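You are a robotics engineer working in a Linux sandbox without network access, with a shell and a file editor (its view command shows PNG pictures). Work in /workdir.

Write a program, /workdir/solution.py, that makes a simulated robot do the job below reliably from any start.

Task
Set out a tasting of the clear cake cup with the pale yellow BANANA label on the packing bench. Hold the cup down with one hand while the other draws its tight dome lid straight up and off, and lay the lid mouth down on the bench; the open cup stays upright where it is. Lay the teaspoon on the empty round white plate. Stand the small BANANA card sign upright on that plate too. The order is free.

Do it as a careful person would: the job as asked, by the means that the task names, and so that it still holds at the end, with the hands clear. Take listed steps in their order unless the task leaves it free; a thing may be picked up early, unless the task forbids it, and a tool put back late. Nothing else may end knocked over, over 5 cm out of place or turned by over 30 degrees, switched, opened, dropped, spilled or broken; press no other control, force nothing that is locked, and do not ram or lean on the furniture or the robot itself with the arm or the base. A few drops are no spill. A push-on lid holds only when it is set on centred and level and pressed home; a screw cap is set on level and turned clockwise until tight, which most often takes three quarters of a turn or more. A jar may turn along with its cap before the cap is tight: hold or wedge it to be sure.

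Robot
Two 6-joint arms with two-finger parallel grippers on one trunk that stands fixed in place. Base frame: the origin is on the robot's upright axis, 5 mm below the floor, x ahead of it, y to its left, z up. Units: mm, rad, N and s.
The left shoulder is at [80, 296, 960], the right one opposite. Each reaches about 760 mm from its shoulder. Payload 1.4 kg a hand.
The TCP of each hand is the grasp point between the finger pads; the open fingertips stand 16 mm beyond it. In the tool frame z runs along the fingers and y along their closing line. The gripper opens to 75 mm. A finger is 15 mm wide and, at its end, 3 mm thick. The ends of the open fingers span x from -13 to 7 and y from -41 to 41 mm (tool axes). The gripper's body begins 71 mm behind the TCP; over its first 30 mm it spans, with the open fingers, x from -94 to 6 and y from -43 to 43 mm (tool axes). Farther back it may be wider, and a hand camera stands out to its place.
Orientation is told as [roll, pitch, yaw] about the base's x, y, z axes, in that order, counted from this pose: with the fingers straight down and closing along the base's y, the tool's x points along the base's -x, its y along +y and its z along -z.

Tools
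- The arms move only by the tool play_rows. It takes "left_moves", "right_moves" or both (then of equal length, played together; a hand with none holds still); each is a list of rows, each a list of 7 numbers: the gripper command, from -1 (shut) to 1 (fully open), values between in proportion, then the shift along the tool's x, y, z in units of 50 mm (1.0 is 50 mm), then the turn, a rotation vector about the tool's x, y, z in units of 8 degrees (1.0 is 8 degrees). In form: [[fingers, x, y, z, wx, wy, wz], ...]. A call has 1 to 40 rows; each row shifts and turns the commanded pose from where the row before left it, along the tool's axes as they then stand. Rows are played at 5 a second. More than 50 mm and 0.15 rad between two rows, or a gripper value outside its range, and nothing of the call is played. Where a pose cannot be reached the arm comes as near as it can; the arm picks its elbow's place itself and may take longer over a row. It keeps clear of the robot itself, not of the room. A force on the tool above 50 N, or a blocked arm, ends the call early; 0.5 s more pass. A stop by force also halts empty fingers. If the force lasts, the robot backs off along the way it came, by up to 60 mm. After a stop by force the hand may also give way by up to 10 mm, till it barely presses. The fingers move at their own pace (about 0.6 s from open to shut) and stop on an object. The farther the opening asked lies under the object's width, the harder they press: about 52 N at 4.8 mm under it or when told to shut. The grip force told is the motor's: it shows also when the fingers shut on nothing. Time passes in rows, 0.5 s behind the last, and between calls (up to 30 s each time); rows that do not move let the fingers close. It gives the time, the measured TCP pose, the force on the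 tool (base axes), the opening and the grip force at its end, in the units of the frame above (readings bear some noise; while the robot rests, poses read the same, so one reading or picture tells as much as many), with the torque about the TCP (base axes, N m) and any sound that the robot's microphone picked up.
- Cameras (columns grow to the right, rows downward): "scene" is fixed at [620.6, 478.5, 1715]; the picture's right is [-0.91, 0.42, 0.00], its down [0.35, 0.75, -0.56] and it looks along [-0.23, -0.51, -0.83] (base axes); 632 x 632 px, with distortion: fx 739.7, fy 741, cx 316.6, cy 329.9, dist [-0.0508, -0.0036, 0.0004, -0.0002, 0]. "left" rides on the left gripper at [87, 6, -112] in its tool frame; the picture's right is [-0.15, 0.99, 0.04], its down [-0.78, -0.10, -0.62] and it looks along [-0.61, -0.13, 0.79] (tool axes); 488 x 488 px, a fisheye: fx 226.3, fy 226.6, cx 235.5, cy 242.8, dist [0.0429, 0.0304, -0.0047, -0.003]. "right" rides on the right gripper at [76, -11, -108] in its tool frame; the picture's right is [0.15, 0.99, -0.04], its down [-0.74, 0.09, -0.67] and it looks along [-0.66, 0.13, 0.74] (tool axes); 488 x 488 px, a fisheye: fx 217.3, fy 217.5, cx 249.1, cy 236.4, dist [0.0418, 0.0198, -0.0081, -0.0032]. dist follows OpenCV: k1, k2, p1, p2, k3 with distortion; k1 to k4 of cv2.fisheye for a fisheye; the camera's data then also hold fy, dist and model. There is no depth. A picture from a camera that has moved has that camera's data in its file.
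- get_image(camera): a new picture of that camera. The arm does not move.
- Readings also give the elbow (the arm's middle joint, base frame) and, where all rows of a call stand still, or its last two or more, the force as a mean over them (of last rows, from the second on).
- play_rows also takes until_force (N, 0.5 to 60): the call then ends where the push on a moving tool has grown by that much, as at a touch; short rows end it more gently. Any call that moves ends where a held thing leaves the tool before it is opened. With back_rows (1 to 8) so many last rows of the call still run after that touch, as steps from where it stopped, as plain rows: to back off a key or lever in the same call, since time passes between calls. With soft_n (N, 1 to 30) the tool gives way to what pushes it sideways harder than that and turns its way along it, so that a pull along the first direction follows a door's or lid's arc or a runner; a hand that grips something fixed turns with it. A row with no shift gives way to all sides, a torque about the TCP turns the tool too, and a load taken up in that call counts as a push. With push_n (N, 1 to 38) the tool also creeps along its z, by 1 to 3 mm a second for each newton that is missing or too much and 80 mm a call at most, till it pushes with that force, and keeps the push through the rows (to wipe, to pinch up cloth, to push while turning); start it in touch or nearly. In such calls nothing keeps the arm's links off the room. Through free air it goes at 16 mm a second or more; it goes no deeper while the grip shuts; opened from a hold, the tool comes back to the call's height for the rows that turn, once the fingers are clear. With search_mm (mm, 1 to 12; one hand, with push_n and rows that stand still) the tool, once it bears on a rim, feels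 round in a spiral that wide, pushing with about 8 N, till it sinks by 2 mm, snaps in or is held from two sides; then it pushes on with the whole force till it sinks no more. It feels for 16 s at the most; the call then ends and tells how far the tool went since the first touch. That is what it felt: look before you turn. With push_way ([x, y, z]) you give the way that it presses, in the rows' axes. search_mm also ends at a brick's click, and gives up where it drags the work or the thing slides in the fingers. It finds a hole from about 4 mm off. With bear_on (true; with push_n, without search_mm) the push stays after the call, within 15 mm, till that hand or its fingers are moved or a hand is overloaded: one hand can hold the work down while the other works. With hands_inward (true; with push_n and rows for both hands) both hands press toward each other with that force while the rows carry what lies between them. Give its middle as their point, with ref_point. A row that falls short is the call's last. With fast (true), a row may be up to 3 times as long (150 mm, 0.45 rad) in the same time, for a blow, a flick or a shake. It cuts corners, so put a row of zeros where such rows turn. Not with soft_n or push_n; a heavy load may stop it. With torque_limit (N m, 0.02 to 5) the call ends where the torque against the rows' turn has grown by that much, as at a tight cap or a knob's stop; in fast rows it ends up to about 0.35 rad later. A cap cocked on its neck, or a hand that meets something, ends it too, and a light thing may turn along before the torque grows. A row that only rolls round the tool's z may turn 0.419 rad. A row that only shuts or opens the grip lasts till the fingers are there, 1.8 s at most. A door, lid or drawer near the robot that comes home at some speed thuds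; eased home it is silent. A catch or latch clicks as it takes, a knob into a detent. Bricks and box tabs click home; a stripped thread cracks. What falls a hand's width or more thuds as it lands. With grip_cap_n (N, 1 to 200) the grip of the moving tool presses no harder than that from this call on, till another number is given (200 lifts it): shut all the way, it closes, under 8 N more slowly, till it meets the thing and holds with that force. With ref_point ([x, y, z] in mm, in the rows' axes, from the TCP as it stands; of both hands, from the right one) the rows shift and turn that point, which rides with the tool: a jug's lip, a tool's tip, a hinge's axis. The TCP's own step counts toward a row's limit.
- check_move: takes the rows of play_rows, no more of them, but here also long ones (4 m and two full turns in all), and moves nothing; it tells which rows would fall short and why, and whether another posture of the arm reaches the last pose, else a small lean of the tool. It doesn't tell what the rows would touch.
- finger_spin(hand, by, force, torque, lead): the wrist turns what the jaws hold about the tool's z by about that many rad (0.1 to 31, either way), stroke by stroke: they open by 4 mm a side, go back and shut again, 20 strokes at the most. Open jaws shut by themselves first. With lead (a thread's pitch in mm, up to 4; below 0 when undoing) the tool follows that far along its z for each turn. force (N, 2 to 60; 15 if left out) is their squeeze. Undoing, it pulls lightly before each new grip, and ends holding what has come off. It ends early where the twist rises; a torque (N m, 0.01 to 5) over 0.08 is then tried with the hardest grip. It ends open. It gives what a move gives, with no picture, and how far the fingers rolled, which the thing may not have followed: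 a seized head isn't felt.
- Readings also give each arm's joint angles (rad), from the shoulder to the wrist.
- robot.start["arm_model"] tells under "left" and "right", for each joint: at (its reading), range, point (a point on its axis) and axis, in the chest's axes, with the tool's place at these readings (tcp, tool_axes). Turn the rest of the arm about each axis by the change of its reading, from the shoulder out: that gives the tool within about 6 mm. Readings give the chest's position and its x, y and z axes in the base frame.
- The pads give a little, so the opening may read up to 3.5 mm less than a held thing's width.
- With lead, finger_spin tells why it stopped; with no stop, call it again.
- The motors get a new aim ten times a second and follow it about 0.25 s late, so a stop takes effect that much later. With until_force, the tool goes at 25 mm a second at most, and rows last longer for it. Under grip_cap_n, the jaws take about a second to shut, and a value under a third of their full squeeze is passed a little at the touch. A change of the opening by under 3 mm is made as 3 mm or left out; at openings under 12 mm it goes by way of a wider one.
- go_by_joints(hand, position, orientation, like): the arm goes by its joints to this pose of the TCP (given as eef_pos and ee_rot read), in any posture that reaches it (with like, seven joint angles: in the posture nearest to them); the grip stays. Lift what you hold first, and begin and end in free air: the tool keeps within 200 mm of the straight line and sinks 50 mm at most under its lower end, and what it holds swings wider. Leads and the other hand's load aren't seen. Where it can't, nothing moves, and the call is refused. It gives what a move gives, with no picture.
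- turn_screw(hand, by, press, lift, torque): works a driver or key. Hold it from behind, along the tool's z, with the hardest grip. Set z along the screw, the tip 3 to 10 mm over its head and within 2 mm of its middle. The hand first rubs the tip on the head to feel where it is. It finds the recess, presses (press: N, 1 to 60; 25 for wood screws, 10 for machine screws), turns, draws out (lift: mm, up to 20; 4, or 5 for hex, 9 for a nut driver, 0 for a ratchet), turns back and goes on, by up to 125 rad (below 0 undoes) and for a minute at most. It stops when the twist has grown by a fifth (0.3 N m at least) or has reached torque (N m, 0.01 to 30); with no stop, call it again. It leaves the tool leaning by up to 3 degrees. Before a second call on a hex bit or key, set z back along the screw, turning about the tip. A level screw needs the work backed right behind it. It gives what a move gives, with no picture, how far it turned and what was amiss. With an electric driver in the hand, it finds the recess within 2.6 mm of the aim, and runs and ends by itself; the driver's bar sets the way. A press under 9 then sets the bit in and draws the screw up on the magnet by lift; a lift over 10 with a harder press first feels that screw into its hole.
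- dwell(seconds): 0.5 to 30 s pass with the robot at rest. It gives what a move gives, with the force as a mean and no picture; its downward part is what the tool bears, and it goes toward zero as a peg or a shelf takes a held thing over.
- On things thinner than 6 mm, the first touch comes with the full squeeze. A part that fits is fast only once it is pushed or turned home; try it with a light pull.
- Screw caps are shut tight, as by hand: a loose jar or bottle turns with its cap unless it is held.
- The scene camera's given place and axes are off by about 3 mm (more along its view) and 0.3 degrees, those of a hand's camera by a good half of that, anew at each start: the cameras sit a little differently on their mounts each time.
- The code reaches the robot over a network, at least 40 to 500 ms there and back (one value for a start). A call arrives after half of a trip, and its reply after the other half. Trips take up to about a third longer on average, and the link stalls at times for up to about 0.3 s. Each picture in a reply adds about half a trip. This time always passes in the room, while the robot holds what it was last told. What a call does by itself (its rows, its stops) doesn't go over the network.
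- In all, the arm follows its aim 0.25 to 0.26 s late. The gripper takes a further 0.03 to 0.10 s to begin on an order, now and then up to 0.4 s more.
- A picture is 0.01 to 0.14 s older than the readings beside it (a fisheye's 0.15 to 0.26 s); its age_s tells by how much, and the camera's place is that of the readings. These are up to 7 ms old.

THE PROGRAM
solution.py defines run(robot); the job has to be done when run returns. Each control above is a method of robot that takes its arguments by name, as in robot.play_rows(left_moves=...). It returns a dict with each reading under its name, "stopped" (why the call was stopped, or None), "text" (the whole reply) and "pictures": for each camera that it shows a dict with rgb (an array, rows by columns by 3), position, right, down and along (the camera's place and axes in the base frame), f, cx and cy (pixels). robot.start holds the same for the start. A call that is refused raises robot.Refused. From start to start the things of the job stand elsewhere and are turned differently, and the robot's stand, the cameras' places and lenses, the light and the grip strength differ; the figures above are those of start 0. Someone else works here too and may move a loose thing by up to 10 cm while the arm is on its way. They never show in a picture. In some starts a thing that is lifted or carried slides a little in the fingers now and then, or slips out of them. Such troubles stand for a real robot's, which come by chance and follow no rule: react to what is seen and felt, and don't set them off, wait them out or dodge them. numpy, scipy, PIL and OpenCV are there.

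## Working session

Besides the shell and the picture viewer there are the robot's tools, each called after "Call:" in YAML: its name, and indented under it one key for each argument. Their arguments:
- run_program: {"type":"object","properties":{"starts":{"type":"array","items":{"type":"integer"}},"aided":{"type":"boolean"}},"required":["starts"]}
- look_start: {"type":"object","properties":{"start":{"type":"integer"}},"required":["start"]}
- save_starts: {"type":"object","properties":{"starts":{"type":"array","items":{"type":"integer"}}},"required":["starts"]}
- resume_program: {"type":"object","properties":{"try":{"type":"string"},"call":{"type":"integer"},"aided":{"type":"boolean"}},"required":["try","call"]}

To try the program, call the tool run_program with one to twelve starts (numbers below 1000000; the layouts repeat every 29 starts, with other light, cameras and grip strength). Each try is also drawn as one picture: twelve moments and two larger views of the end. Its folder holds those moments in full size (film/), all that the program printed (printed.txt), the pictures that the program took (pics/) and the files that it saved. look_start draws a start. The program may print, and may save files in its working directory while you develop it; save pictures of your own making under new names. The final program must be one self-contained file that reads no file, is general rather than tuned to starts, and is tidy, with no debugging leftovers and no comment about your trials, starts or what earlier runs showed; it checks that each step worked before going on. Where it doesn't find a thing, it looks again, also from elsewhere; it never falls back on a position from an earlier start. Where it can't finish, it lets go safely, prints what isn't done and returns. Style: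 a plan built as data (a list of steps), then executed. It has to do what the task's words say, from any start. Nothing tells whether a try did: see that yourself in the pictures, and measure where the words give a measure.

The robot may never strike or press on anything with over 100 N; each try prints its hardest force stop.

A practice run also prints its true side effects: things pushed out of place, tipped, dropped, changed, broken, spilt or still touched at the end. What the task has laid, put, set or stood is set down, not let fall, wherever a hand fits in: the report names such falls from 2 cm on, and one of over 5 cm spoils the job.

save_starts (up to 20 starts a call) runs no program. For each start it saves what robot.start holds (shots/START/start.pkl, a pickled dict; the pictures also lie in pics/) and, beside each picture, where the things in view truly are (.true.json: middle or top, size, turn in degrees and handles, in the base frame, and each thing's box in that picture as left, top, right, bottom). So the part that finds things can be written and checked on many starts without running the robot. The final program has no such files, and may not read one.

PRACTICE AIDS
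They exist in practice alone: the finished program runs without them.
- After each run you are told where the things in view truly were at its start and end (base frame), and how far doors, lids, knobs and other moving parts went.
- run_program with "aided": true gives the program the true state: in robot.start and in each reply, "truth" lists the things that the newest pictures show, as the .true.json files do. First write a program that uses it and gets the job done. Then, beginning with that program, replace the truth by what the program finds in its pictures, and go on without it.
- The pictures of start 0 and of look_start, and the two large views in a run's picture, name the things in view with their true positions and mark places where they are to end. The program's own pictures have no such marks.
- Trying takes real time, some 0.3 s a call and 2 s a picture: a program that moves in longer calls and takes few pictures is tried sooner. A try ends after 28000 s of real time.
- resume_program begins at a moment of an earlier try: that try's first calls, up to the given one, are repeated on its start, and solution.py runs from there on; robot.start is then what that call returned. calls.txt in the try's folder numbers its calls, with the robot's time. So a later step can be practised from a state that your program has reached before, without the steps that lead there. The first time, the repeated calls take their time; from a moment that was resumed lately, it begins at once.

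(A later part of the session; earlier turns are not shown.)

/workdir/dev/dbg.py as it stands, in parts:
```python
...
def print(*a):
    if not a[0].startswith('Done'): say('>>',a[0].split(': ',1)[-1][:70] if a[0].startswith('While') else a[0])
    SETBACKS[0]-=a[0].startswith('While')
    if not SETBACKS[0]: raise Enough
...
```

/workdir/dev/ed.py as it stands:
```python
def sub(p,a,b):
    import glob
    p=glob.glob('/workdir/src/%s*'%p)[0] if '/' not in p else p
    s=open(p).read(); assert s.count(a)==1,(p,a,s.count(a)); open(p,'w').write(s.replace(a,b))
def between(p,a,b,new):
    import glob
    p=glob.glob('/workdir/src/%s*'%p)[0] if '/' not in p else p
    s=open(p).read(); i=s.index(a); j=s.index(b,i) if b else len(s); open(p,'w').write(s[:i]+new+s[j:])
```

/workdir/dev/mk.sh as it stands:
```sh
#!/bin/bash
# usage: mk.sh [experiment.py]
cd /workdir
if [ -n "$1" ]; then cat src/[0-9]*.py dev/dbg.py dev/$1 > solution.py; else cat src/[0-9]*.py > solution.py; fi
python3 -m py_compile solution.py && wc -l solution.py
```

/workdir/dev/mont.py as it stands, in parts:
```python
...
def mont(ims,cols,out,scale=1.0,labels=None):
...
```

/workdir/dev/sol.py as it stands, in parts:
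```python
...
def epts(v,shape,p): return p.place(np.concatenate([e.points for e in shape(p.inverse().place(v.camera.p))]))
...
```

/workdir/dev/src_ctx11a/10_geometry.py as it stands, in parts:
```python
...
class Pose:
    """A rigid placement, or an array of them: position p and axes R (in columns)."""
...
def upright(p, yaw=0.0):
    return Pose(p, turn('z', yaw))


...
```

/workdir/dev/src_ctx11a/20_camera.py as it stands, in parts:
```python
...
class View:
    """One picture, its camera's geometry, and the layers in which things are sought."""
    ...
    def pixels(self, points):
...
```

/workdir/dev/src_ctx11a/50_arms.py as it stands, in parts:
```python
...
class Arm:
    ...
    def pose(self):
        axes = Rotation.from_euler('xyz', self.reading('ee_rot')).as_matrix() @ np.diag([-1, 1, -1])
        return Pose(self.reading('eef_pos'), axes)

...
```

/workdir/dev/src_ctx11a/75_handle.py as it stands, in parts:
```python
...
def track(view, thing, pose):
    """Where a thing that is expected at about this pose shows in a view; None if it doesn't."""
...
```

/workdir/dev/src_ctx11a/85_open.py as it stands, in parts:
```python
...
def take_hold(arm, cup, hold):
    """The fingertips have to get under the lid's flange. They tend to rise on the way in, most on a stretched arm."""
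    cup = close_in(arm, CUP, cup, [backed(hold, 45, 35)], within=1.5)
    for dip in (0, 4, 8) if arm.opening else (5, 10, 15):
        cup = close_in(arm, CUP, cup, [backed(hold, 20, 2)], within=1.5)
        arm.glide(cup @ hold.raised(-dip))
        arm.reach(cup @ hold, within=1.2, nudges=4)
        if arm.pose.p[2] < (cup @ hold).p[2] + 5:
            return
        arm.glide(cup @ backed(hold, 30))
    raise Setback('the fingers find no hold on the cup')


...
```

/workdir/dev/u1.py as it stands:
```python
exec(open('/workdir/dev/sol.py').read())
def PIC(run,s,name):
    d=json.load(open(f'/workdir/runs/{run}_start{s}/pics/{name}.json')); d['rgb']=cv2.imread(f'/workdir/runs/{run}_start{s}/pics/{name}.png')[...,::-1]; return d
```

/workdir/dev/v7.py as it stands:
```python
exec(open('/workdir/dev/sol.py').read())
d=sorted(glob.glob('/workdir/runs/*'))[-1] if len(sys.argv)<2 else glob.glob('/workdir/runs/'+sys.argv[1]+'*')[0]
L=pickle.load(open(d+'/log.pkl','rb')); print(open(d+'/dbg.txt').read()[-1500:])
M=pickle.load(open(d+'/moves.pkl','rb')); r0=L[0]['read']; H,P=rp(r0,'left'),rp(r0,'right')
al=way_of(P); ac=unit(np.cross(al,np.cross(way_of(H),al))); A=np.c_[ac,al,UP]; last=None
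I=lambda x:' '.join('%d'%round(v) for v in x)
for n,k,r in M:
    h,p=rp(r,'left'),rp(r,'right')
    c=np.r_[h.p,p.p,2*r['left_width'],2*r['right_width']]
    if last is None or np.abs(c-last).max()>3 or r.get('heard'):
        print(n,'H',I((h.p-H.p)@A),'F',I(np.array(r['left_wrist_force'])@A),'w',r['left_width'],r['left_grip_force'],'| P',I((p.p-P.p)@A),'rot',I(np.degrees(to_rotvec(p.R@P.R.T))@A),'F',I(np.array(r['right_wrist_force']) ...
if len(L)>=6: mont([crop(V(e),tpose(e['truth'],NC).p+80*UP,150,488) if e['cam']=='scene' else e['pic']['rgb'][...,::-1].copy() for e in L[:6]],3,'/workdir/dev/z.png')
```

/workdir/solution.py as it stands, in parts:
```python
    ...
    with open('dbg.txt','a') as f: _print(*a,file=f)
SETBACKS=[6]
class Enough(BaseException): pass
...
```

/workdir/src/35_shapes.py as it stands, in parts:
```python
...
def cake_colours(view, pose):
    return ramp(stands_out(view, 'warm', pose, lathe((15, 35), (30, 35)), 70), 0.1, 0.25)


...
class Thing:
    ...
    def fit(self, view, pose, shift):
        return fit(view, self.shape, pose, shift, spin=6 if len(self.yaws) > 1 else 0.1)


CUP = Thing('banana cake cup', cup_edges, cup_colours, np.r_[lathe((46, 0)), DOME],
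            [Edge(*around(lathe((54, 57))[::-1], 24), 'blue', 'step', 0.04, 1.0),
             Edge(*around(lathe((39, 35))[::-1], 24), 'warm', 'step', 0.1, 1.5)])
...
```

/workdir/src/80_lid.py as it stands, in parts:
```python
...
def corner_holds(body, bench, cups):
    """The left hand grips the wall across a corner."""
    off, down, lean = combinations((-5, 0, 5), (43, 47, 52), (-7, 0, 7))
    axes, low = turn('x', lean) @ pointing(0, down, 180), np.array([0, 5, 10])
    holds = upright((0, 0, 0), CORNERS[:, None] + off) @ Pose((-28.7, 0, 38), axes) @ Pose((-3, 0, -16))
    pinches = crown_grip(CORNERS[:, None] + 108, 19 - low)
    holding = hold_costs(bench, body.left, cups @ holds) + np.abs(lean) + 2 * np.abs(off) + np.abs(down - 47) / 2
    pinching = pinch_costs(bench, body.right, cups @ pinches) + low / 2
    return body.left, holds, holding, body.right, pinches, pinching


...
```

Call:
resume_program:
  try: "067_start23"
  call: 108
  aided: true

```text
start 23: the program ran to its end; ended at 198 s after 32 calls; force stops 0; side effects: cup banana was moved or tipped; picture: runs/074_start23/film.png
truly, at the start (base frame, mm): banana cake cup middle [510.0, 287.0, 927.0], turned -90.0 degrees; teaspoon middle [513.0, 144.0, 906.0], turned 143.0 degrees; side plate middle [492.0, -77.0, 909.0], turned 121.0 degrees; banana sign middle [523.0, -272.0, 924.0], turned 163.0 degrees; small banana cake middle [510.0, 287.0, 933.0], turned -62.0 degrees; banana dome lid middle [510.0, 287.0, 974.0], turned -90.0 degrees; glass of glaze middle [642.0, 93.0, 941.0], turned 146.0 degrees; left bench cupboard door middle [390.0, 172.0, 509.0], turned to 0.0 degrees (shut 0.0, open 108.0); right bench cupboard door middle [447.0, -391.0, 509.0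], turned to 0.0 degrees (shut 0.0, open 108.0); spare silk sunflower middle [754.0, -262.0, 950.0], turned 96.0 degrees; bud pot middle [752.0, -263.0, 925.0], turned 96.0 degrees
truly, at the end (base frame, mm): banana cake cup middle [541.0, 251.0, 927.0], turned -89.0 degrees; teaspoon middle [493.0, -44.0, 914.0], turned -177.0 degrees; side plate middle [492.0, -77.0, 909.0], turned 121.0 degrees; banana sign middle [523.0, -272.0, 924.0], turned 163.0 degrees; small banana cake middle [542.0, 250.0, 933.0], turned -55.0 degrees; banana dome lid middle [541.0, 251.0, 974.0], turned -89.0 degrees; glass of glaze middle [642.0, 93.0, 941.0], turned 146.0 degrees; microwave door middle [775.0, 334.0, 1040.0], turned to 0.0 degrees (shut 0.0, open 100.0); microwave timer dial middle [771.0, 102.0, 996.0], turned to 0.0 degrees (shut 0.0, open 300.0); microwave power dial middle [771.0, 102.0, 1093.0], turned to 180.0 degrees (shut 0.0, open 180.0)
truly, parts that move: left bench cupboard door turns from 0 (shut) to 108 (open) degrees: 0 at the start, 0 to 0 on the way, 0 at the end; right bench cupboard door turns from 0 (shut) to 108 (open) degrees: 0 at the start, 0 to 0 on the way, 0 at the end; microwave door turns from 0 (shut) to 100 (open) degrees: 0 at the start, 0 to 0 on the way, 0 at the end; microwave power dial turns from 0 (shut) to 180 (open) degrees: 180 at the start, 180 to 180 on the way, 180 at the end; microwave timer dial turns from 0 (shut) to 300 (open) degrees: 0 at the start, 0 to 0 on the way, 0 at the end
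```

```bash
cd /workdir && python3 dev/v7.py
```

```text
   ! 4 2 (left hand): the held thing left the tool; th None
   ! 30 2 (right hand): the held thing left the tool; t None
12 8.5 5
45.8 lid [541 251 974] y-89 t0 | cup [541 251 927] y-89 t0

1 H 1 1 -1 F 0 1 1 w 74.9 0.0 | P 0 0 0 rot 0 0 0 F 0 -2 1 54.1  
2 H 0 1 -7 F 0 0 2 w 74.9 0.1 | P 0 0 0 rot 0 0 0 F 0 -1 2 54.1  
3 H 0 1 -7 F -1 1 2 w 74.9 0.0 | P -6 0 0 rot 0 0 1 F 1 -12 1 54.1  
4 H -3 3 -10 F 0 0 -1 w 64.6 0.2 | P 1 0 1 rot 0 0 -1 F 0 -2 0 54.1 (left hand): the held t 
5 H -4 2 -12 F -2 1 2 w 61.4 2.7 | P -3 0 1 rot 0 0 0 F 3 6 1 54.1  
6 H -4 2 -12 F -1 1 1 w 64.6 0.9 | P -5 1 1 rot 0 0 1 F 2 -6 -1 54.1  
7 H -6 3 -13 F -1 4 1 w 62.1 6.5 | P -3 1 2 rot 1 0 1 F 3 5 -1 54.1  
8 H -5 2 -13 F -1 0 1 w 64.3 0.7 | P -5 1 3 rot 1 1 1 F 3 3 0 54.1  
15 H -8 1 -15 F -2 1 2 w 64.3 1.2 | P -9 1 4 rot 1 1 1 F 4 -3 -5 54.1  
21 H -11 2 -18 F -4 1 3 w 63.7 1.7 | P -13 2 8 rot 1 1 1 F 5 2 -5 54.1  
25 H -12 2 -18 F -7 -2 2 w 64.0 3.4 | P -18 2 10 rot 2 1 1 F 9 13 -7 54.1  
28 H -15 0 -19 F -7 2 2 w 64.3 4.6 | P -25 2 11 rot 2 1 2 F 10 2 -6 54.1  
30 H -3 6 -14 F -1 0 0 w 63.4 0.0 | P -134 -4 94 rot 12 7 18 F -1 -1 0 45.8 (right hand): the held  
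```

```bash
cd /workdir && python3 - <<'E'
exec(open('/workdir/dev/ed.py').read())
sub('80',"(43, 47, 52)","(45, 48, 52)")
sub('80',"Pose((-28.7, 0, 38), axes)","Pose((-28, 0, 30), axes)")
sub('80','''"""The left hand grips the wall across a corner."""''','''"""The left hand grips the wall across a corner, low down so that the lid clears its fingers at the pop."""''')
sub('85',"(0, 4, 8) if","(0, 3, 6) if")
E
awk 'length>120' src/*.py; bash dev/mk.sh
```

```text
1637 solution.py
```

Call:
run_program:
  starts: [220,221,222,223,224,225,226,227,228,229]

```text
start 220: the program ran to its end; ended at 256 s after 174 calls; force stops 0; side effects: none; picture: runs/075_start220/film.png
truly, at the start (base frame, mm): banana cake cup middle [495.0, 225.0, 931.0], turned -92.0 degrees; teaspoon middle [493.0, 90.0, 910.0], turned 16.0 degrees; side plate middle [490.0, -83.0, 913.0], turned 6.0 degrees; banana sign middle [516.0, -277.0, 927.0], turned 9.0 degrees; banana dome lid middle [495.0, 225.0, 978.0], turned -92.0 degrees; small banana cake middle [495.0, 225.0, 937.0], turned -64.0 degrees; right bench cupboard door middle [434.0, -402.0, 513.0], turned to 0.0 degrees (shut 0.0, open 108.0); spare silk sunflower middle [740.0, -270.0, 954.0], turned 96.0 degrees; bud pot middle [738.0, -270.0, 929.0], turned 96.0 degrees
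truly, at the end (base frame, mm): banana cake cup middle [496.0, 227.0, 931.0], turned -92.0 degrees; teaspoon middle [502.0, -43.0, 919.0], turned 3.0 degrees; side plate middle [490.0, -83.0, 913.0], turned 6.0 degrees; banana sign middle [487.0, -98.0, 933.0], turned 15.0 degrees; small banana cake middle [496.0, 227.0, 937.0], turned -64.0 degrees; banana dome lid middle [424.0, 88.0, 922.0], turned -127.0 degrees; microwave door middle [755.0, 326.0, 1044.0], turned to 0.0 degrees (shut 0.0, open 100.0); spare silk sunflower middle [740.0, -270.0, 954.0], turned 96.0 degrees; carrot dome lid middle [700.0, -528.0, 978.0], turned -111.0 degrees; bud pot middle [738.0, -270.0, 929.0], turned 96.0 degrees; small carrot cake middle [700.0, -528.0, 937.0], turned 176.0 degrees; carrot cake cup middle [700.0, -528.0, 931.0], turned -111.0 degrees; microwave power dial middle [753.0, 95.0, 1098.0], turned to 180.0 degrees (shut 0.0, open 180.0); cream jug middle [700.0, -105.0, 953.0], turned -148.0 degrees
truly, parts that move: right bench cupboard door turns from 0 (shut) to 108 (open) degrees: 0 at the start, 0 to 0 on the way, 0 at the end; microwave door turns from 0 (shut) to 100 (open) degrees: 0 at the start, 0 to 0 on the way, 0 at the end; microwave power dial turns from 0 (shut) to 180 (open) degrees: 180 at the start, 180 to 180 on the way, 180 at the end; microwave timer dial turns from 0 (shut) to 300 (open) degrees: 0 at the start, 0 to 0 on the way, 0 at the end; left bench cupboard door turns from 0 (shut) to 108 (open) degrees: 0 at the start, 0 to 0 on the way, 0 at the end; microwave turntable turns from 0 (shut) to 90 (open) degrees: 0 at the start, 0 to 0 on the way, 0 at the end
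Done: lay the teaspoon on the plate.
Done: draw the lid off the banana cake cup.
Done: lay the lid mouth down on the bench.
Done: stand the sign on the plate.

start 221: the program ran to its end; ended at 279 s after 191 calls; force stops 0; side effects: none; picture: runs/075_start221/film.png
truly, at the start (base frame, mm): banana cake cup middle [567.0, 274.0, 937.0], turned -103.0 degrees; teaspoon middle [525.0, 103.0, 916.0], turned -50.0 degrees; side plate middle [530.0, -65.0, 919.0], turned 76.0 degrees; banana sign middle [555.0, -336.0, 933.0], turned -175.0 degrees; small banana cake middle [567.0, 274.0, 943.0], turned -75.0 degrees; banana dome lid middle [567.0, 274.0, 984.0], turned -103.0 degrees; right bench cupboard door middle [437.0, -391.0, 519.0], turned to 0.0 degrees (shut 0.0, open 108.0); left bench cupboard door middle [440.0, 176.0, 519.0], turned to 0.0 degrees (shut 0.0, open 108.0)
truly, at the end (base frame, mm): banana cake cup middle [556.0, 269.0, 937.0], turned -102.0 degrees; teaspoon middle [538.0, -29.0, 924.0], turned -14.0 degrees; side plate middle [532.0, -63.0, 919.0], turned 76.0 degrees; banana sign middle [532.0, -85.0, 939.0], turned 161.0 degrees; small banana cake middle [557.0, 270.0, 943.0], turned -78.0 degrees; banana dome lid middle [554.0, 128.0, 927.0], turned -164.0 degrees; spare silk sunflower middle [757.0, -294.0, 960.0], turned 90.0 degrees; bud pot middle [754.0, -295.0, 935.0], turned 90.0 degrees
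truly, parts that move: right bench cupboard door turns from 0 (shut) to 108 (open) degrees: 0 at the start, 0 to 0 on the way, 0 at the end; left bench cupboard door turns from 0 (shut) to 108 (open) degrees: 0 at the start, 0 to 0 on the way, 0 at the end; microwave power dial turns from 0 (shut) to 180 (open) degrees: 180 at the start, 180 to 180 on the way, 180 at the end; microwave timer dial turns from 0 (shut) to 300 (open) degrees: 0 at the start, 0 to 0 on the way, 0 at the end; microwave door turns from 0 (shut) to 100 (open) degrees: 0 at the start, 0 to 0 on the way, 0 at the end; microwave turntable turns from 0 (shut) to 90 (open) degrees: 0 at the start, 0 to 0 on the way, 0 at the end
Done: lay the teaspoon on the plate.
Done: draw the lid off the banana cake cup.
Done: lay the lid mouth down on the bench.
Done: stand the sign on the plate.

start 222: the program ran to its end; ended at 479 s after 272 calls; force stops 0; side effects: none; picture: runs/075_start222/film.png
truly, at the start (base frame, mm): banana cake cup middle [605.0, 212.0, 932.0], turned -89.0 degrees; teaspoon middle [467.0, 59.0, 911.0], turned 66.0 degrees; side plate middle [562.0, -91.0, 914.0], turned 86.0 degrees; banana sign middle [478.0, -302.0, 930.0], turned -152.0 degrees; small banana cake middle [605.0, 212.0, 939.0], turned -61.0 degrees; banana dome lid middle [605.0, 212.0, 979.0], turned -89.0 degrees; right bench cupboard door middle [397.0, -420.0, 515.0], turned to 0.0 degrees (shut 0.0, open 108.0); bud pot middle [721.0, -356.0, 930.0], turned 84.0 degrees; spare silk sunflower middle [724.0, -355.0, 955.0], turned 84.0 degrees; left bench cupboard door middle [455.0, 143.0, 515.0], turned to 0.0 degrees (shut 0.0, open 108.0); cream jug middle [727.0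, -205.0, 954.0], turned -174.0 degrees
truly, at the end (base frame, mm): banana cake cup middle [607.0, 212.0, 932.0], turned -86.0 degrees; teaspoon middle [566.0, -117.0, 918.0], turned 8.0 degrees; side plate middle [559.0, -93.0, 914.0], turned 86.0 degrees; banana sign middle [567.0, -66.0, 936.0], turned -168.0 degrees; banana dome lid middle [560.0, 208.0, 956.0], turned -99.0 degrees; small banana cake middle [607.0, 211.0, 939.0], turned -60.0 degrees; spare silk sunflower middle [724.0, -355.0, 955.0], turned 84.0 degrees; bud pot middle [721.0, -356.0, 930.0], turned 84.0 degrees; cream jug middle [727.0, -205.0, 954.0], turned -174.0 degrees; carrot dome lid middle [702.0, -592.0, 979.0], turned -90.0 degrees
truly, parts that move: right bench cupboard door turns from 0 (shut) to 108 (open) degrees: 0 at the start, 0 to 0 on the way, 0 at the end; left bench cupboard door turns from 0 (shut) to 108 (open) degrees: 0 at the start, 0 to 0 on the way, 0 at the end; microwave power dial turns from 0 (shut) to 180 (open) degrees: 180 at the start, 180 to 180 on the way, 180 at the end; microwave timer dial turns from 0 (shut) to 300 (open) degrees: 0 at the start, 0 to 0 on the way, 0 at the end; microwave door turns from 0 (shut) to 100 (open) degrees: 0 at the start, 0 to 0 on the way, 0 at the end; stand mixer beater turns from 0 (shut) to 180 (open) degrees: 0 at the start, 0 to 0 on the way, 0 at the end; microwave turntable turns from 0 (shut) to 90 (open) degrees: 0 at the start, 0 to 0 on the way, 0 at the end
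While trying to draw the lid off the banana cake cup: the fingers find no hold on the lid.
While trying to draw the lid off the banana cake cup: the banana cake cup is not where it was.
While trying to draw the lid off the banana cake cup: the banana cake cup is not where it was.
While trying to draw the lid off the banana cake cup: the banana cake cup is not where it was.
Cannot lay the lid mouth down on the bench: it is not to be seen from any lookout.
Done: lay the teaspoon on the plate.
NOT done: draw the lid off the banana cake cup.
NOT done: lay the lid mouth down on the bench.
Done: stand the sign on the plate.

start 223: the program ran to its end; ended at 300 s after 173 calls; force stops 0; side effects: none; picture: runs/075_start223/film.png
truly, at the start (base frame, mm): banana cake cup middle [561.0, 320.0, 925.0], turned -103.0 degrees; teaspoon middle [582.0, 103.0, 904.0], turned -165.0 degrees; side plate middle [468.0, -44.0, 907.0], turned 95.0 degrees; banana sign middle [410.0, -278.0, 922.0], turned 48.0 degrees; banana dome lid middle [561.0, 320.0, 972.0], turned -103.0 degrees; small banana cake middle [561.0, 320.0, 931.0], turned -75.0 degrees
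truly, at the end (base frame, mm): banana cake cup middle [569.0, 319.0, 925.0], turned -104.0 degrees; teaspoon middle [481.0, -14.0, 912.0], turned 172.0 degrees; side plate middle [470.0, -47.0, 907.0], turned 96.0 degrees; banana sign middle [475.0, -65.0, 928.0], turned 8.0 degrees; small banana cake middle [568.0, 320.0, 931.0], turned -77.0 degrees; banana dome lid middle [565.0, 154.0, 915.0], turned -90.0 degrees; spare silk sunflower middle [705.0, -268.0, 948.0], turned 84.0 degrees; carrot dome lid middle [687.0, -499.0, 972.0], turned -147.0 degrees; bud pot middle [702.0, -268.0, 923.0], turned 85.0 degrees; small carrot cake middle [687.0, -499.0, 931.0], turned 140.0 degrees; carrot cake cup middle [687.0, -499.0, 925.0], turned -147.0 degrees
truly, parts that move: microwave power dial turns from 0 (shut) to 180 (open) degrees: 180 at the start, 180 to 180 on the way, 180 at the end; microwave timer dial turns from 0 (shut) to 300 (open) degrees: 0 at the start, 0 to 0 on the way, 0 at the end; microwave door turns from 0 (shut) to 100 (open) degrees: 0 at the start, 0 to 0 on the way, 0 at the end; right bench cupboard door turns from 0 (shut) to 108 (open) degrees: 0 at the start, 0 to 0 on the way, 0 at the end
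Done: lay the teaspoon on the plate.
Done: draw the lid off the banana cake cup.
Done: lay the lid mouth down on the bench.
Done: stand the sign on the plate.

start 224: the program ran to its end; ended at 306 s after 219 calls; force stops 0; side effects: none; picture: runs/075_start224/film.png
truly, at the start (base frame, mm): banana cake cup middle [526.0, 153.0, 936.0], turned -84.0 degrees; teaspoon middle [449.0, 46.0, 915.0], turned -19.0 degrees; side plate middle [506.0, -169.0, 918.0], turned -86.0 degrees; banana sign middle [524.0, -355.0, 934.0], turned 58.0 degrees; small banana cake middle [526.0, 153.0, 942.0], turned -56.0 degrees; banana dome lid middle [526.0, 153.0, 983.0], turned -84.0 degrees; cream jug middle [669.0, -212.0, 958.0], turned -125.0 degrees; right bench cupboard door middle [394.0, -472.0, 518.0], turned to 0.0 degrees (shut 0.0, open 108.0); bud pot middle [712.0, -381.0, 934.0], turned 89.0 degrees; spare silk sunflower middle [715.0, -380.0, 959.0], turned 89.0 degrees; left bench cupboard door middle [405.0, 95.0, 518.0], turned to 0.0 degrees (shut 0.0, open 108.0)
truly, at the end (base frame, mm): banana cake cup middle [513.0, 188.0, 936.0], turned -85.0 degrees; teaspoon middle [507.0, -135.0, 923.0], turned 5.0 degrees; side plate middle [506.0, -169.0, 918.0], turned -86.0 degrees; banana sign middle [512.0, -190.0, 940.0], turned 2.0 degrees; small banana cake middle [513.0, 188.0, 942.0], turned -57.0 degrees; cream jug middle [669.0, -212.0, 958.0], turned -125.0 degrees; spare silk sunflower middle [715.0, -380.0, 959.0], turned 89.0 degrees; banana dome lid middle [465.0, 27.0, 926.0], turned -117.0 degrees; bud pot middle [712.0, -381.0, 934.0], turned 89.0 degrees; carrot dome lid middle [694.0, -548.0, 983.0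], turned -131.0 degrees; small carrot cake middle [694.0, -548.0, 942.0], turned 156.0 degrees; carrot cake cup middle [694.0, -548.0, 936.0], turned -131.0 degrees; microwave door middle [807.0, 209.0, 1049.0], turned to 0.0 degrees (shut 0.0, open 100.0)
truly, parts that move: right bench cupboard door turns from 0 (shut) to 108 (open) degrees: 0 at the start, 0 to 0 on the way, 0 at the end; left bench cupboard door turns from 0 (shut) to 108 (open) degrees: 0 at the start, 0 to 0 on the way, 0 at the end; microwave door turns from 0 (shut) to 100 (open) degrees: 0 at the start, 0 to 0 on the way, 0 at the end; microwave power dial turns from 0 (shut) to 180 (open) degrees: 180 at the start, 180 to 180 on the way, 180 at the end; microwave timer dial turns from 0 (shut) to 300 (open) degrees: 0 at the start, 0 to 0 on the way, 0 at the end; microwave turntable turns from 0 (shut) to 90 (open) degrees: 0 at the start, 0 to 0 on the way, 0 at the end; stand mixer beater turns from 0 (shut) to 180 (open) degrees: 0 at the start, 0 to 0 on the way, 0 at the end
While trying to lay the teaspoon on the plate: a move was stopped: stopped in row 7 (right hand): the held thing left the tool; the commanded pose is now the measured one.
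Done: lay the teaspoon on the plate.
Done: draw the lid off the banana cake cup.
Done: lay the lid mouth down on the bench.
Done: stand the sign on the plate.

start 225: the program ran to its end; ended at 392 s after 201 calls; force stops 0; side effects: none; picture: runs/075_start225/film.png
truly, at the start (base frame, mm): banana cake cup middle [524.0, 137.0, 934.0], turned -78.0 degrees; teaspoon middle [431.0, -20.0, 913.0], turned -139.0 degrees; side plate middle [469.0, -172.0, 916.0], turned 98.0 degrees; banana sign middle [451.0, -317.0, 930.0], turned -11.0 degrees; banana dome lid middle [524.0, 137.0, 981.0], turned -78.0 degrees; small banana cake middle [524.0, 137.0, 940.0], turned -50.0 degrees; carrot dome lid middle [599.0, -618.0, 981.0], turned -153.0 degrees; small carrot cake middle [599.0, -618.0, 940.0], turned 134.0 degrees; carrot cake cup middle [599.0, -618.0, 934.0], turned -153.0 degrees; spare silk sunflower middle [663.0, -411.0, 957.0], turned 85.0 degrees; bud pot middle [660.0, -411.0, 932.0], turned 85.0 degrees
truly, at the end (base frame, mm): banana cake cup middle [524.0, 137.0, 934.0], turned -78.0 degrees; teaspoon middle [486.0, -208.0, 923.0], turned 178.0 degrees; side plate middle [474.0, -170.0, 916.0], turned 98.0 degrees; banana sign middle [471.0, -161.0, 937.0], turned 4.0 degrees; banana dome lid middle [524.0, 137.0, 981.0], turned -78.0 degrees; small banana cake middle [524.0, 137.0, 940.0], turned -50.0 degrees; spare silk sunflower middle [663.0, -411.0, 957.0], turned 85.0 degrees; cream jug middle [655.0, -250.0, 956.0], turned 152.0 degrees; bud pot middle [660.0, -411.0, 932.0], turned 85.0 degrees; carrot dome lid middle [599.0, -618.0, 981.0], turned -153.0 degrees; small carrot cake middle [599.0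, -618.0, 940.0], turned 134.0 degrees; carrot cake cup middle [599.0, -618.0, 934.0], turned -153.0 degrees; microwave door middle [790.0, 172.0, 1047.0], turned to 0.0 degrees (shut 0.0, open 100.0)
truly, parts that move: microwave door turns from 0 (shut) to 100 (open) degrees: 0 at the start, 0 to 0 on the way, 0 at the end; microwave power dial turns from 0 (shut) to 180 (open) degrees: 180 at the start, 180 to 180 on the way, 180 at the end; microwave timer dial turns from 0 (shut) to 300 (open) degrees: 0 at the start, 0 to 0 on the way, 0 at the end; left bench cupboard door turns from 0 (shut) to 108 (open) degrees: 0 at the start, 0 to 0 on the way, 0 at the end; stand mixer beater turns from 0 (shut) to 180 (open) degrees: 0 at the start, 0 to 0 on the way, 0 at the end
While trying to draw the lid off the banana cake cup: the banana cake cup is not where it was.
While trying to draw the lid off the banana cake cup: the banana cake cup is not where it was.
While trying to draw the lid off the banana cake cup: the banana cake cup is not where it was.
While trying to draw the lid off the banana cake cup: the banana cake cup is not where it was.
Cannot lay the lid mouth down on the bench: it is not to be seen from any lookout.
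Done: lay the teaspoon on the plate.
NOT done: draw the lid off the banana cake cup.
NOT done: lay the lid mouth down on the bench.
Done: stand the sign on the plate.

start 226: the program ran to its end; ended at 250 s after 157 calls; force stops 0; side effects: none; picture: runs/075_start226/film.png
truly, at the start (base frame, mm): banana cake cup middle [510.0, 287.0, 927.0], turned -90.0 degrees; teaspoon middle [513.0, 144.0, 906.0], turned 143.0 degrees; side plate middle [492.0, -77.0, 909.0], turned 121.0 degrees; banana sign middle [523.0, -272.0, 924.0], turned 163.0 degrees; small banana cake middle [510.0, 287.0, 933.0], turned -62.0 degrees; banana dome lid middle [510.0, 287.0, 974.0], turned -90.0 degrees; glass of glaze middle [642.0, 93.0, 941.0], turned 146.0 degrees; left bench cupboard door middle [390.0, 172.0, 509.0], turned to 0.0 degrees (shut 0.0, open 108.0); right bench cupboard door middle [447.0, -391.0, 509.0], turned to 0.0 degrees (shut 0.0, open 108.0); spare silk sunflower middle [754.0, -262.0, 950.0], turned 96.0 degrees; bud pot middle [752.0, -263.0, 925.0], turned 96.0 degrees
truly, at the end (base frame, mm): banana cake cup middle [504.0, 286.0, 927.0], turned -92.0 degrees; teaspoon middle [493.0, -41.0, 914.0], turned 172.0 degrees; side plate middle [492.0, -77.0, 909.0], turned 121.0 degrees; banana sign middle [492.0, -88.0, 930.0], turned -178.0 degrees; small banana cake middle [504.0, 285.0, 933.0], turned -64.0 degrees; banana dome lid middle [459.0, 134.0, 917.0], turned -151.0 degrees; microwave door middle [775.0, 334.0, 1040.0], turned to 0.0 degrees (shut 0.0, open 100.0); spare silk sunflower middle [754.0, -262.0, 950.0], turned 96.0 degrees; glass of glaze middle [642.0, 93.0, 941.0], turned 146.0 degrees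; bud pot middle [752.0, -263.0, 925.0], turned 96.0 degrees
truly, parts that move: left bench cupboard door turns from 0 (shut) to 108 (open) degrees: 0 at the start, 0 to 0 on the way, 0 at the end; right bench cupboard door turns from 0 (shut) to 108 (open) degrees: 0 at the start, 0 to 0 on the way, 0 at the end; microwave door turns from 0 (shut) to 100 (open) degrees: 0 at the start, 0 to 0 on the way, 0 at the end; microwave power dial turns from 0 (shut) to 180 (open) degrees: 180 at the start, 180 to 180 on the way, 180 at the end; microwave timer dial turns from 0 (shut) to 300 (open) degrees: 0 at the start, 0 to 0 on the way, 0 at the end; microwave turntable turns from 0 (shut) to 90 (open) degrees: 0 at the start, 0 to 0 on the way, 0 at the end
Done: lay the teaspoon on the plate.
Done: draw the lid off the banana cake cup.
Done: lay the lid mouth down on the bench.
Done: stand the sign on the plate.

start 227: the program ran to its end; ended at 919 s after 604 calls; force stops 0; side effects: cup banana was pushed out of place; cup banana was moved or tipped; picture: runs/075_start227/film.png
truly, at the start (base frame, mm): banana cake cup middle [609.0, 214.0, 922.0], turned -106.0 degrees; teaspoon middle [503.0, 142.0, 901.0], turned -69.0 degrees; side plate middle [556.0, -138.0, 904.0], turned -18.0 degrees; banana sign middle [536.0, -321.0, 920.0], turned -175.0 degrees; small banana cake middle [609.0, 214.0, 929.0], turned -78.0 degrees; banana dome lid middle [609.0, 214.0, 969.0], turned -106.0 degrees; right bench cupboard door middle [429.0, -414.0, 505.0], turned to 0.0 degrees (shut 0.0, open 108.0); left bench cupboard door middle [484.0, 150.0, 505.0], turned to 0.0 degrees (shut 0.0, open 108.0); cream jug middle [723.0,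 -212.0, 944.0], turned -130.0 degrees; glass of glaze middle [747.0, 30.0, 937.0], turned 105.0 degrees; spare silk sunflower middle [756.0, -347.0, 945.0], turned 84.0 degrees; bud pot middle [753.0, -347.0, 920.0], turned 84.0 degrees
truly, at the end (base frame, mm): banana cake cup middle [672.0, 196.0, 922.0], turned -178.0 degrees; teaspoon middle [477.0, 158.0, 901.0], turned -70.0 degrees; side plate middle [556.0, -138.0, 904.0], turned -18.0 degrees; banana sign middle [559.0, -150.0, 926.0], turned 179.0 degrees; banana dome lid middle [672.0, 196.0, 969.0], turned -179.0 degrees; small banana cake middle [672.0, 196.0, 929.0], turned -155.0 degrees; spare silk sunflower middle [756.0, -347.0, 945.0], turned 84.0 degrees; cream jug middle [723.0, -212.0, 944.0], turned -130.0 degrees; bud pot middle [753.0, -347.0, 920.0], turned 84.0 degrees
truly, parts that move: right bench cupboard door turns from 0 (shut) to 108 (open) degrees: 0 at the start, 0 to 0 on the way, 0 at the end; left bench cupboard door turns from 0 (shut) to 108 (open) degrees: 0 at the start, 0 to 0 on the way, 0 at the end; microwave power dial turns from 0 (shut) to 180 (open) degrees: 180 at the start, 180 to 180 on the way, 180 at the end; microwave timer dial turns from 0 (shut) to 300 (open) degrees: 0 at the start, 0 to 0 on the way, 0 at the end; microwave door turns from 0 (shut) to 100 (open) degrees: 0 at the start, 0 to 0 on the way, 0 at the end; stand mixer beater turns from 0 (shut) to 180 (open) degrees: 0 at the start, 0 to 0 on the way, 0 at the end; microwave turntable turns from 0 (shut) to 90 (open) degrees: 0 at the start, 0 to 0 on the way, 0 at the end
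While trying to lay the teaspoon on the plate: a move was stopped: stopped in row 4 (left hand): the held thing left the tool; the commanded pose is now the measured one.
While trying to lay the teaspoon on the plate: the teaspoon is not where it was.
While trying to lay the teaspoon on the plate: the teaspoon is not where it was.
While trying to lay the teaspoon on the plate: the teaspoon is not where it was.
While trying to lay the teaspoon on the plate: the teaspoon is not where it was.
While trying to lay the teaspoon on the plate: the teaspoon is not where it was.
While trying to draw the lid off the banana cake cup: the lid did not come off.
While trying to draw the lid off the banana cake cup: the lid did not come off.
While trying to draw the lid off the banana cake cup: the lid did not come off.
While trying to draw the lid off the banana cake cup: the lid did not come off.
Cannot lay the lid mouth down on the bench: it is not to be seen from any lookout.
NOT done: lay the teaspoon on the plate.
NOT done: draw the lid off the banana cake cup.
NOT done: lay the lid mouth down on the bench.
Done: stand the sign on the plate.

start 228: the program ran to its end; ended at 400 s after 232 calls; force stops 0; side effects: none; picture: runs/075_start228/film.png
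truly, at the start (base frame, mm): banana cake cup middle [655.0, 243.0, 931.0], turned -87.0 degrees; teaspoon middle [633.0, 58.0, 911.0], turned -144.0 degrees; side plate middle [578.0, -101.0, 913.0], turned 174.0 degrees; banana sign middle [549.0, -284.0, 929.0], turned -5.0 degrees; small banana cake middle [655.0, 243.0, 938.0], turned -59.0 degrees; banana dome lid middle [655.0, 243.0, 978.0], turned -87.0 degrees; right bench cupboard door middle [477.0, -391.0, 514.0], turned to 0.0 degrees (shut 0.0, open 108.0); cream jug middle [776.0, -168.0, 953.0], turned 119.0 degrees; spare silk sunflower middle [805.0, -331.0, 954.0], turned 83.0 degrees; bud pot middle [802.0, -331.0, 929.0], turned 83.0 degrees; left bench cupboard door middle [543.0, 172.0, 514.0], turned to 0.0 degrees (shut 0.0, open 108.0)
truly, at the end (base frame, mm): banana cake cup middle [666.0, 234.0, 931.0], turned -96.0 degrees; teaspoon middle [582.0, -135.0, 919.0], turned -178.0 degrees; side plate middle [578.0, -101.0, 913.0], turned 174.0 degrees; banana sign middle [585.0, -83.0, 935.0], turned 4.0 degrees; small banana cake middle [665.0, 233.0, 938.0], turned -70.0 degrees; banana dome lid middle [660.0, 87.0, 922.0], turned -32.0 degrees; spare silk sunflower middle [805.0, -331.0, 954.0], turned 83.0 degrees
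truly, parts that move: right bench cupboard door turns from 0 (shut) to 108 (open) degrees: 0 at the start, 0 to 0 on the way, 0 at the end; left bench cupboard door turns from 0 (shut) to 108 (open) degrees: 0 at the start, 0 to 0 on the way, 0 at the end; microwave timer dial turns from 0 (shut) to 300 (open) degrees: 0 at the start, 0 to 0 on the way, 0 at the end; microwave power dial turns from 0 (shut) to 180 (open) degrees: 180 at the start, 180 to 180 on the way, 180 at the end; microwave door turns from 0 (shut) to 100 (open) degrees: 0 at the start, 0 to 0 on the way, 0 at the end
Done: lay the teaspoon on the plate.
Done: draw the lid off the banana cake cup.
Done: lay the lid mouth down on the bench.
Done: stand the sign on the plate.

start 229: the program ran to its end; ended at 316 s after 193 calls; force stops 0; side effects: none; picture: runs/075_start229/film.png
truly, at the start (base frame, mm): banana cake cup middle [541.0, 259.0, 931.0], turned -74.0 degrees; teaspoon middle [560.0, 127.0, 910.0], turned -140.0 degrees; side plate middle [530.0, -89.0, 913.0], turned -169.0 degrees; banana sign middle [508.0, -244.0, 927.0], turned 120.0 degrees; small banana cake middle [541.0, 259.0, 937.0], turned -46.0 degrees; banana dome lid middle [541.0, 259.0, 978.0], turned -74.0 degrees; left bench cupboard door middle [428.0, 202.0, 513.0], turned to 0.0 degrees (shut 0.0, open 108.0); right bench cupboard door middle [452.0, -364.0, 513.0], turned to 0.0 degrees (shut 0.0, open 108.0); carrot cake cup middle [711.0, -430.0, 931.0], turned -82.0 degrees; small carrot cake middle [711.0, -430.0, 937.0], turned -155.0 degrees; carrot dome lid middle [711.0, -430.0, 978.0], turned -82.0 degrees
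truly, at the end (base frame, mm): banana cake cup middle [543.0, 265.0, 931.0], turned -75.0 degrees; teaspoon middle [545.0, -59.0, 918.0], turned 158.0 degrees; side plate middle [530.0, -89.0, 913.0], turned -169.0 degrees; banana sign middle [525.0, -105.0, 934.0], turned 167.0 degrees; small banana cake middle [543.0, 265.0, 937.0], turned -47.0 degrees; carrot dome lid middle [711.0, -430.0, 978.0], turned -82.0 degrees; banana dome lid middle [591.0, 84.0, 921.0], turned -53.0 degrees; small carrot cake middle [711.0, -430.0, 937.0], turned -155.0 degrees; carrot cake cup middle [711.0, -430.0, 931.0], turned -82.0 degrees; spare silk sunflower middle [766.0, -253.0, 954.0], turned 92.0 degrees; cream jug middle [696.0, -86.0, 953.0], turned 127.0 degrees; bud pot middle [764.0, -254.0, 929.0], turned 92.0 degrees; microwave door middle [822.0, 341.0, 1044.0], turned to 0.0 degrees (shut 0.0, open 100.0)
truly, parts that move: left bench cupboard door turns from 0 (shut) to 108 (open) degrees: 0 at the start, 0 to 0 on the way, 0 at the end; right bench cupboard door turns from 0 (shut) to 108 (open) degrees: 0 at the start, 0 to 0 on the way, 0 at the end; microwave door turns from 0 (shut) to 100 (open) degrees: 0 at the start, 0 to 0 on the way, 0 at the end; microwave power dial turns from 0 (shut) to 180 (open) degrees: 180 at the start, 180 to 180 on the way, 180 at the end; microwave timer dial turns from 0 (shut) to 300 (open) degrees: 0 at the start, 0 to 0 on the way, 0 at the end; stand mixer beater turns from 0 (shut) to 180 (open) degrees: 0 at the start, 0 to 0 on the way, 0 at the end
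While trying to stand the sign on the plate: the fingers missed the sign.
Done: lay the teaspoon on the plate.
Done: draw the lid off the banana cake cup.
Done: lay the lid mouth down on the bench.
Done: stand the sign on the plate.
```

```bash
cd /workdir && for s in 222 225 227; do ls runs/075_start$s/pics | grep png | sed 's/_\(.\).*png/\1/' | tr '\n' ' ' | cut -c1-420; echo; done
```

```text
000l 000r 000s 006s 008l 012r 017r 019r 035r 039r 063s 065l 069r 075r 080l 084l 107l 111r 115r 137r 153r 173s 175l 178r 184r 188l 194s 196l 199r 204r 208l 214s 216l 219r 226r 230l 236s 238l 241r 245s 247l 250r 254s 256l 259r 263s 265l 268r 272r 282r 286r 301s 303l 306r 

000l 000r 000s 006s 008l 012r 017r 022r 048r 052r 069s 071l 075r 080r 084l 093s 095l 098r 105r 109l 117s 119l 122r 127r 129l 138s 140l 143r 149r 152l 160s 162l 165r 169s 171l 174r 178s 180l 183r 187s 189l 192r 196r 205r 208r 224s 226l 229r 

000l 000r 000s 006s 008l 012r 017l 021l 041s 043l 047r 052r 058s 060l 064r 069r 075s 077l 080r 088r 094s 096l 099r 104r 109s 111l 114r 119r 124s 126l 129r 134r 138l 141l 164l 168r 170r 182l 189l 234s 236l 239r 243r 248l 251l 273l 277r 280r 295l 304l 351s 353l 356r 361r 366l 370l 395r 401l 406l 423r 428r 466s 468l 471r 475s 477l 480r 485r 489l 492l 513r 516l 520l 529r 533r 573s 575l 578r 582s 584l 587r 591s 593l 596r 
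```

```bash
cd /workdir && cat > dev/u3.py <<'E'
exec(open('/workdir/dev/u1.py').read())
ims=[];lab=[]
for run,st,th,P,names in eval(sys.argv[1]):
    P=upright(P[:3],P[3])
    for n in names.split():
        v=View(PIC(run,st,'%03d_%s'%(int(n[:-1]),{'l':'left','r':'right','s':'scene'}[n[-1]]))); s=th.fit(v,P,6); t=track(v,th,P)
        print(st,n,s.pose.p,'%.2f %.2f'%(s.quality,th.colours(v,s.pose)),t and t.p, 'cake %.2f'%cake_colours(v,s.pose) if th is CUP else '')
        im=v.rgb[...,::-1].copy()
        for u in v.pixels(epts(v,th.shape,t or s.pose))[::3]: cv2.circle(im,tuple(np.int32(u.round()).tolist()),1,(0,0,255),-1)
        ims.append(im); lab.append('%d:%s'%(st,n))
mont(ims,3,'/workdir/dev/z.png',1,lab)
E
python3 dev/u3.py "[('075',225,CUP,(524,137,907,-168),'84l'),('075',227,SPOON,(477,158,894,-70),'52r 69r'),('075',222,CUP,(605,212,905,-179),'115r 137r 153r')]"
```

```text
225 84l [525.3 119.5 911.4] 0.04 0.21 None cake 0.26
227 52r [492.5 168.8 907.6] 0.10 0.65 None 
227 69r [499.  170.4 904.3] 0.16 0.49 None 
222 115r [604.2 210.5 910.8] 0.25 1.00 [604.1 210.5 910.8] cake 1.00
222 137r [605.1 216.4 910.2] 0.18 1.00 None cake 1.00
222 153r [605.2 209.5 912.1] 0.25 1.00 [605.2 209.5 912.1] cake 1.00
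```

View /workdir/dev/z.png

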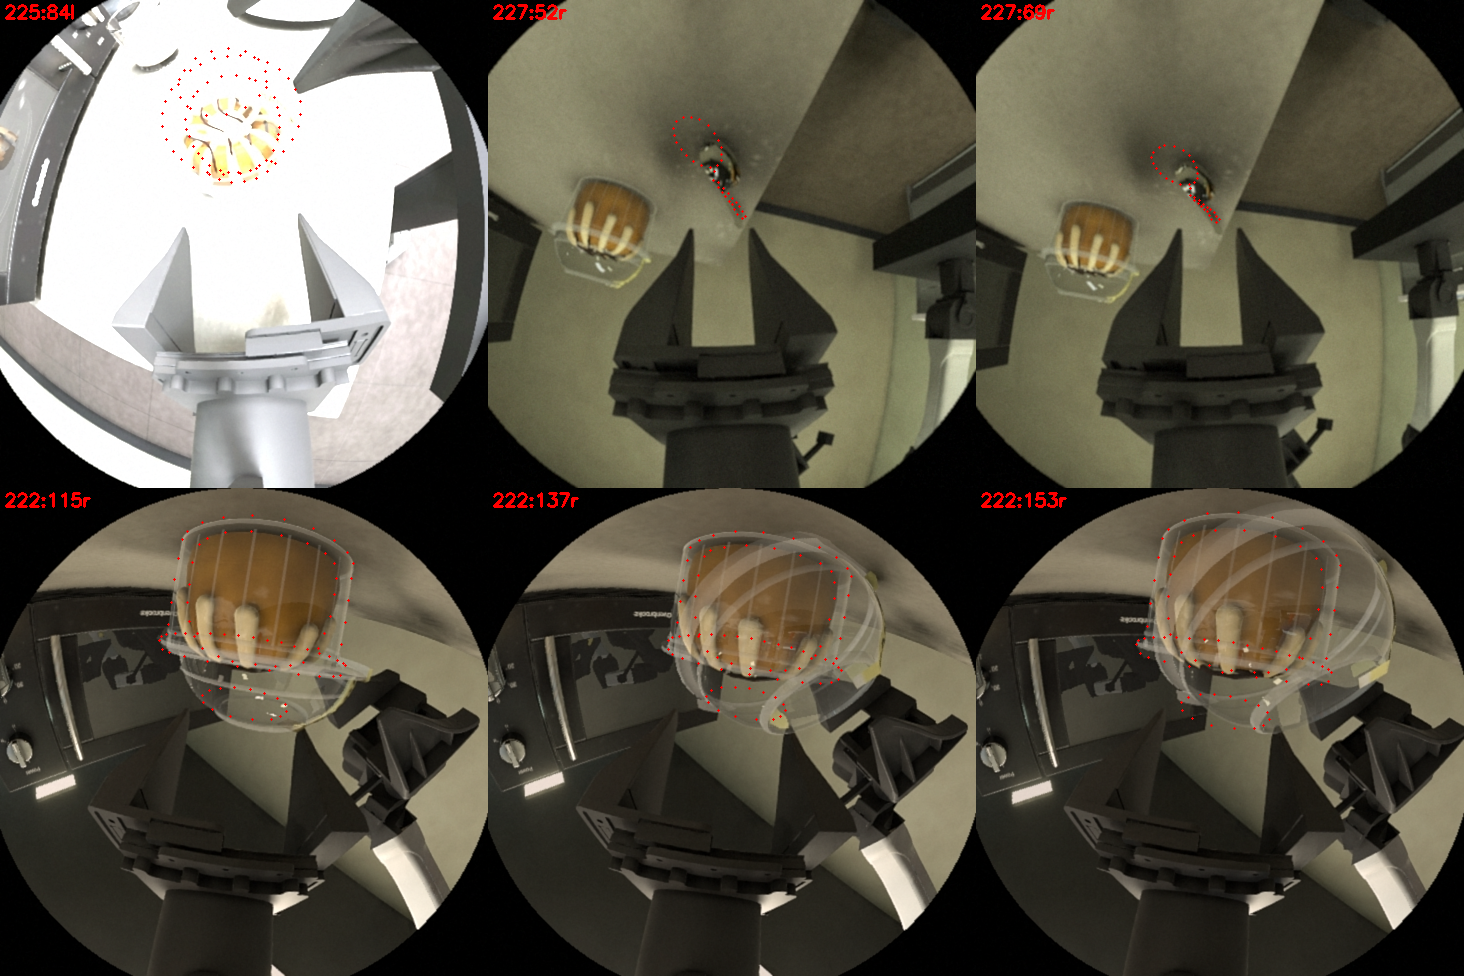

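```bash
cd /workdir && bash dev/mk.sh none.py && sed -i 's/^SETBACKS=\[6\]/SETBACKS=[8]/' solution.py; python3 - <<'E'
import cv2,glob,numpy as np,collections
R=collections.defaultdict(dict)
for d in sorted(glob.glob('runs/0[4-7]*')):
    s=int(d.split('start')[1])
    for c in('left','right','scene'):
        f=sorted(glob.glob(d+f'/pics/*_{c}.png'))
        if len(f)>2 and c not in R[s]:
            im=cv2.imread(f[1]); h=im.shape[0]; m=im[h//8:h//2,h//4:3*h//4].min(-1); R[s][c]=(np.mean(m>250),np.median(m))
print(len(R))
for s in R:
    for c,(a,m) in R[s].items():
        if a>0.12 or m>215: print(s,c,'%.2f'%a,m,end=' | ')
E
```

```text
1717 solution.py
86
104 right 0.16 163.0 | 121 right 0.14 154.0 | 127 right 0.17 165.0 | 130 scene 0.12 103.0 | 131 scene 0.13 133.0 | 133 right 0.13 175.0 | 144 right 0.16 168.0 | 201 right 0.24 162.0 | 217 left 0.13 175.0 | 225 left 0.79 254.0 | 
```

Call:
run_program:
  starts: [222,227]
  aided: true

```text
start 222: the program ran to its end; ended at 322 s after 188 calls; force stops 0; side effects: none; picture: runs/076_start222/film.png
truly, at the start (base frame, mm): banana cake cup middle [605.0, 212.0, 932.0], turned -89.0 degrees; teaspoon middle [467.0, 59.0, 911.0], turned 66.0 degrees; side plate middle [562.0, -91.0, 914.0], turned 86.0 degrees; banana sign middle [478.0, -302.0, 930.0], turned -152.0 degrees; small banana cake middle [605.0, 212.0, 939.0], turned -61.0 degrees; banana dome lid middle [605.0, 212.0, 979.0], turned -89.0 degrees; right bench cupboard door middle [397.0, -420.0, 515.0], turned to 0.0 degrees (shut 0.0, open 108.0); bud pot middle [721.0, -356.0, 930.0], turned 84.0 degrees; spare silk sunflower middle [724.0, -355.0, 955.0], turned 84.0 degrees; left bench cupboard door middle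 [455.0, 143.0, 515.0], turned to 0.0 degrees (shut 0.0, open 108.0); cream jug middle [727.0, -205.0, 954.0], turned -174.0 degrees
truly, at the end (base frame, mm): banana cake cup middle [595.0, 215.0, 932.0], turned -101.0 degrees; teaspoon middle [562.0, -122.0, 919.0], turned 5.0 degrees; side plate middle [562.0, -91.0, 914.0], turned 86.0 degrees; banana sign middle [572.0, -71.0, 936.0], turned -168.0 degrees; small banana cake middle [595.0, 215.0, 939.0], turned -72.0 degrees; banana dome lid middle [526.0, 83.0, 923.0], turned -114.0 degrees; spare silk sunflower middle [724.0, -355.0, 955.0], turned 84.0 degrees; bud pot middle [721.0, -356.0, 930.0], turned 84.0 degrees; cream jug middle [727.0, -205.0, 954.0], turned -174.0 degrees; carrot dome lid middle [702.0, -592.0, 979.0], turned -90.0 degrees
truly, parts that move: right bench cupboard door turns from 0 (shut) to 108 (open) degrees: 0 at the start, 0 to 0 on the way, 0 at the end; left bench cupboard door turns from 0 (shut) to 108 (open) degrees: 0 at the start, 0 to 0 on the way, 0 at the end; microwave power dial turns from 0 (shut) to 180 (open) degrees: 180 at the start, 180 to 180 on the way, 180 at the end; microwave timer dial turns from 0 (shut) to 300 (open) degrees: 0 at the start, 0 to 0 on the way, 0 at the end; microwave door turns from 0 (shut) to 100 (open) degrees: 0 at the start, 0 to 0 on the way, 0 at the end; stand mixer beater turns from 0 (shut) to 180 (open) degrees: 0 at the start, 0 to 0 on the way, 0 at the end; microwave turntable turns from 0 (shut) to 90 (open) degrees: 0 at the start, 0 to 0 on the way, 0 at the end

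start 227: the program ran to its end; ended at 516 s after 361 calls; force stops 0; side effects: cup banana was pushed out of place; cup banana was moved or tipped; picture: runs/076_start227/film.png
truly, at the start (base frame, mm): banana cake cup middle [609.0, 214.0, 922.0], turned -106.0 degrees; teaspoon middle [503.0, 142.0, 901.0], turned -69.0 degrees; side plate middle [556.0, -138.0, 904.0], turned -18.0 degrees; banana sign middle [536.0, -321.0, 920.0], turned -175.0 degrees; small banana cake middle [609.0, 214.0, 929.0], turned -78.0 degrees; banana dome lid middle [609.0, 214.0, 969.0], turned -106.0 degrees; right bench cupboard door middle [429.0, -414.0, 505.0], turned to 0.0 degrees (shut 0.0, open 108.0); left bench cupboard door middle [484.0, 150.0, 505.0], turned to 0.0 degrees (shut 0.0, open 108.0); cream jug middle [723.0, -212.0, 944.0], turned -130.0 degrees; glass of glaze middle [747.0, 30.0, 937.0], turned 105.0 degrees; spare silk sunflower middle [756.0, -347.0, 945.0], turned 84.0 degrees; bud pot middle [753.0, -347.0, 920.0], turned 84.0 degrees
truly, at the end (base frame, mm): banana cake cup middle [626.0, 158.0, 922.0], turned -142.0 degrees; teaspoon middle [556.0, -110.0, 911.0], turned -41.0 degrees; side plate middle [556.0, -137.0, 904.0], turned -18.0 degrees; banana sign middle [538.0, -150.0, 926.0], turned 119.0 degrees; banana dome lid middle [626.0, 158.0, 969.0], turned -142.0 degrees; small banana cake middle [627.0, 158.0, 929.0], turned -115.0 degrees; spare silk sunflower middle [756.0, -347.0, 945.0], turned 84.0 degrees; cream jug middle [723.0, -212.0, 944.0], turned -130.0 degrees; bud pot middle [753.0, -347.0, 920.0], turned 84.0 degrees
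truly, parts that move: right bench cupboard door turns from 0 (shut) to 108 (open) degrees: 0 at the start, 0 to 0 on the way, 0 at the end; left bench cupboard door turns from 0 (shut) to 108 (open) degrees: 0 at the start, 0 to 0 on the way, 0 at the end; microwave power dial turns from 0 (shut) to 180 (open) degrees: 180 at the start, 180 to 180 on the way, 180 at the end; microwave timer dial turns from 0 (shut) to 300 (open) degrees: 0 at the start, 0 to 0 on the way, 0 at the end; microwave door turns from 0 (shut) to 100 (open) degrees: 0 at the start, 0 to 0 on the way, 0 at the end; microwave turntable turns from 0 (shut) to 90 (open) degrees: 0 at the start, 0 to 0 on the way, 0 at the end; stand mixer beater turns from 0 (shut) to 180 (open) degrees: 0 at the start, 0 to 0 on the way, 0 at the end
```

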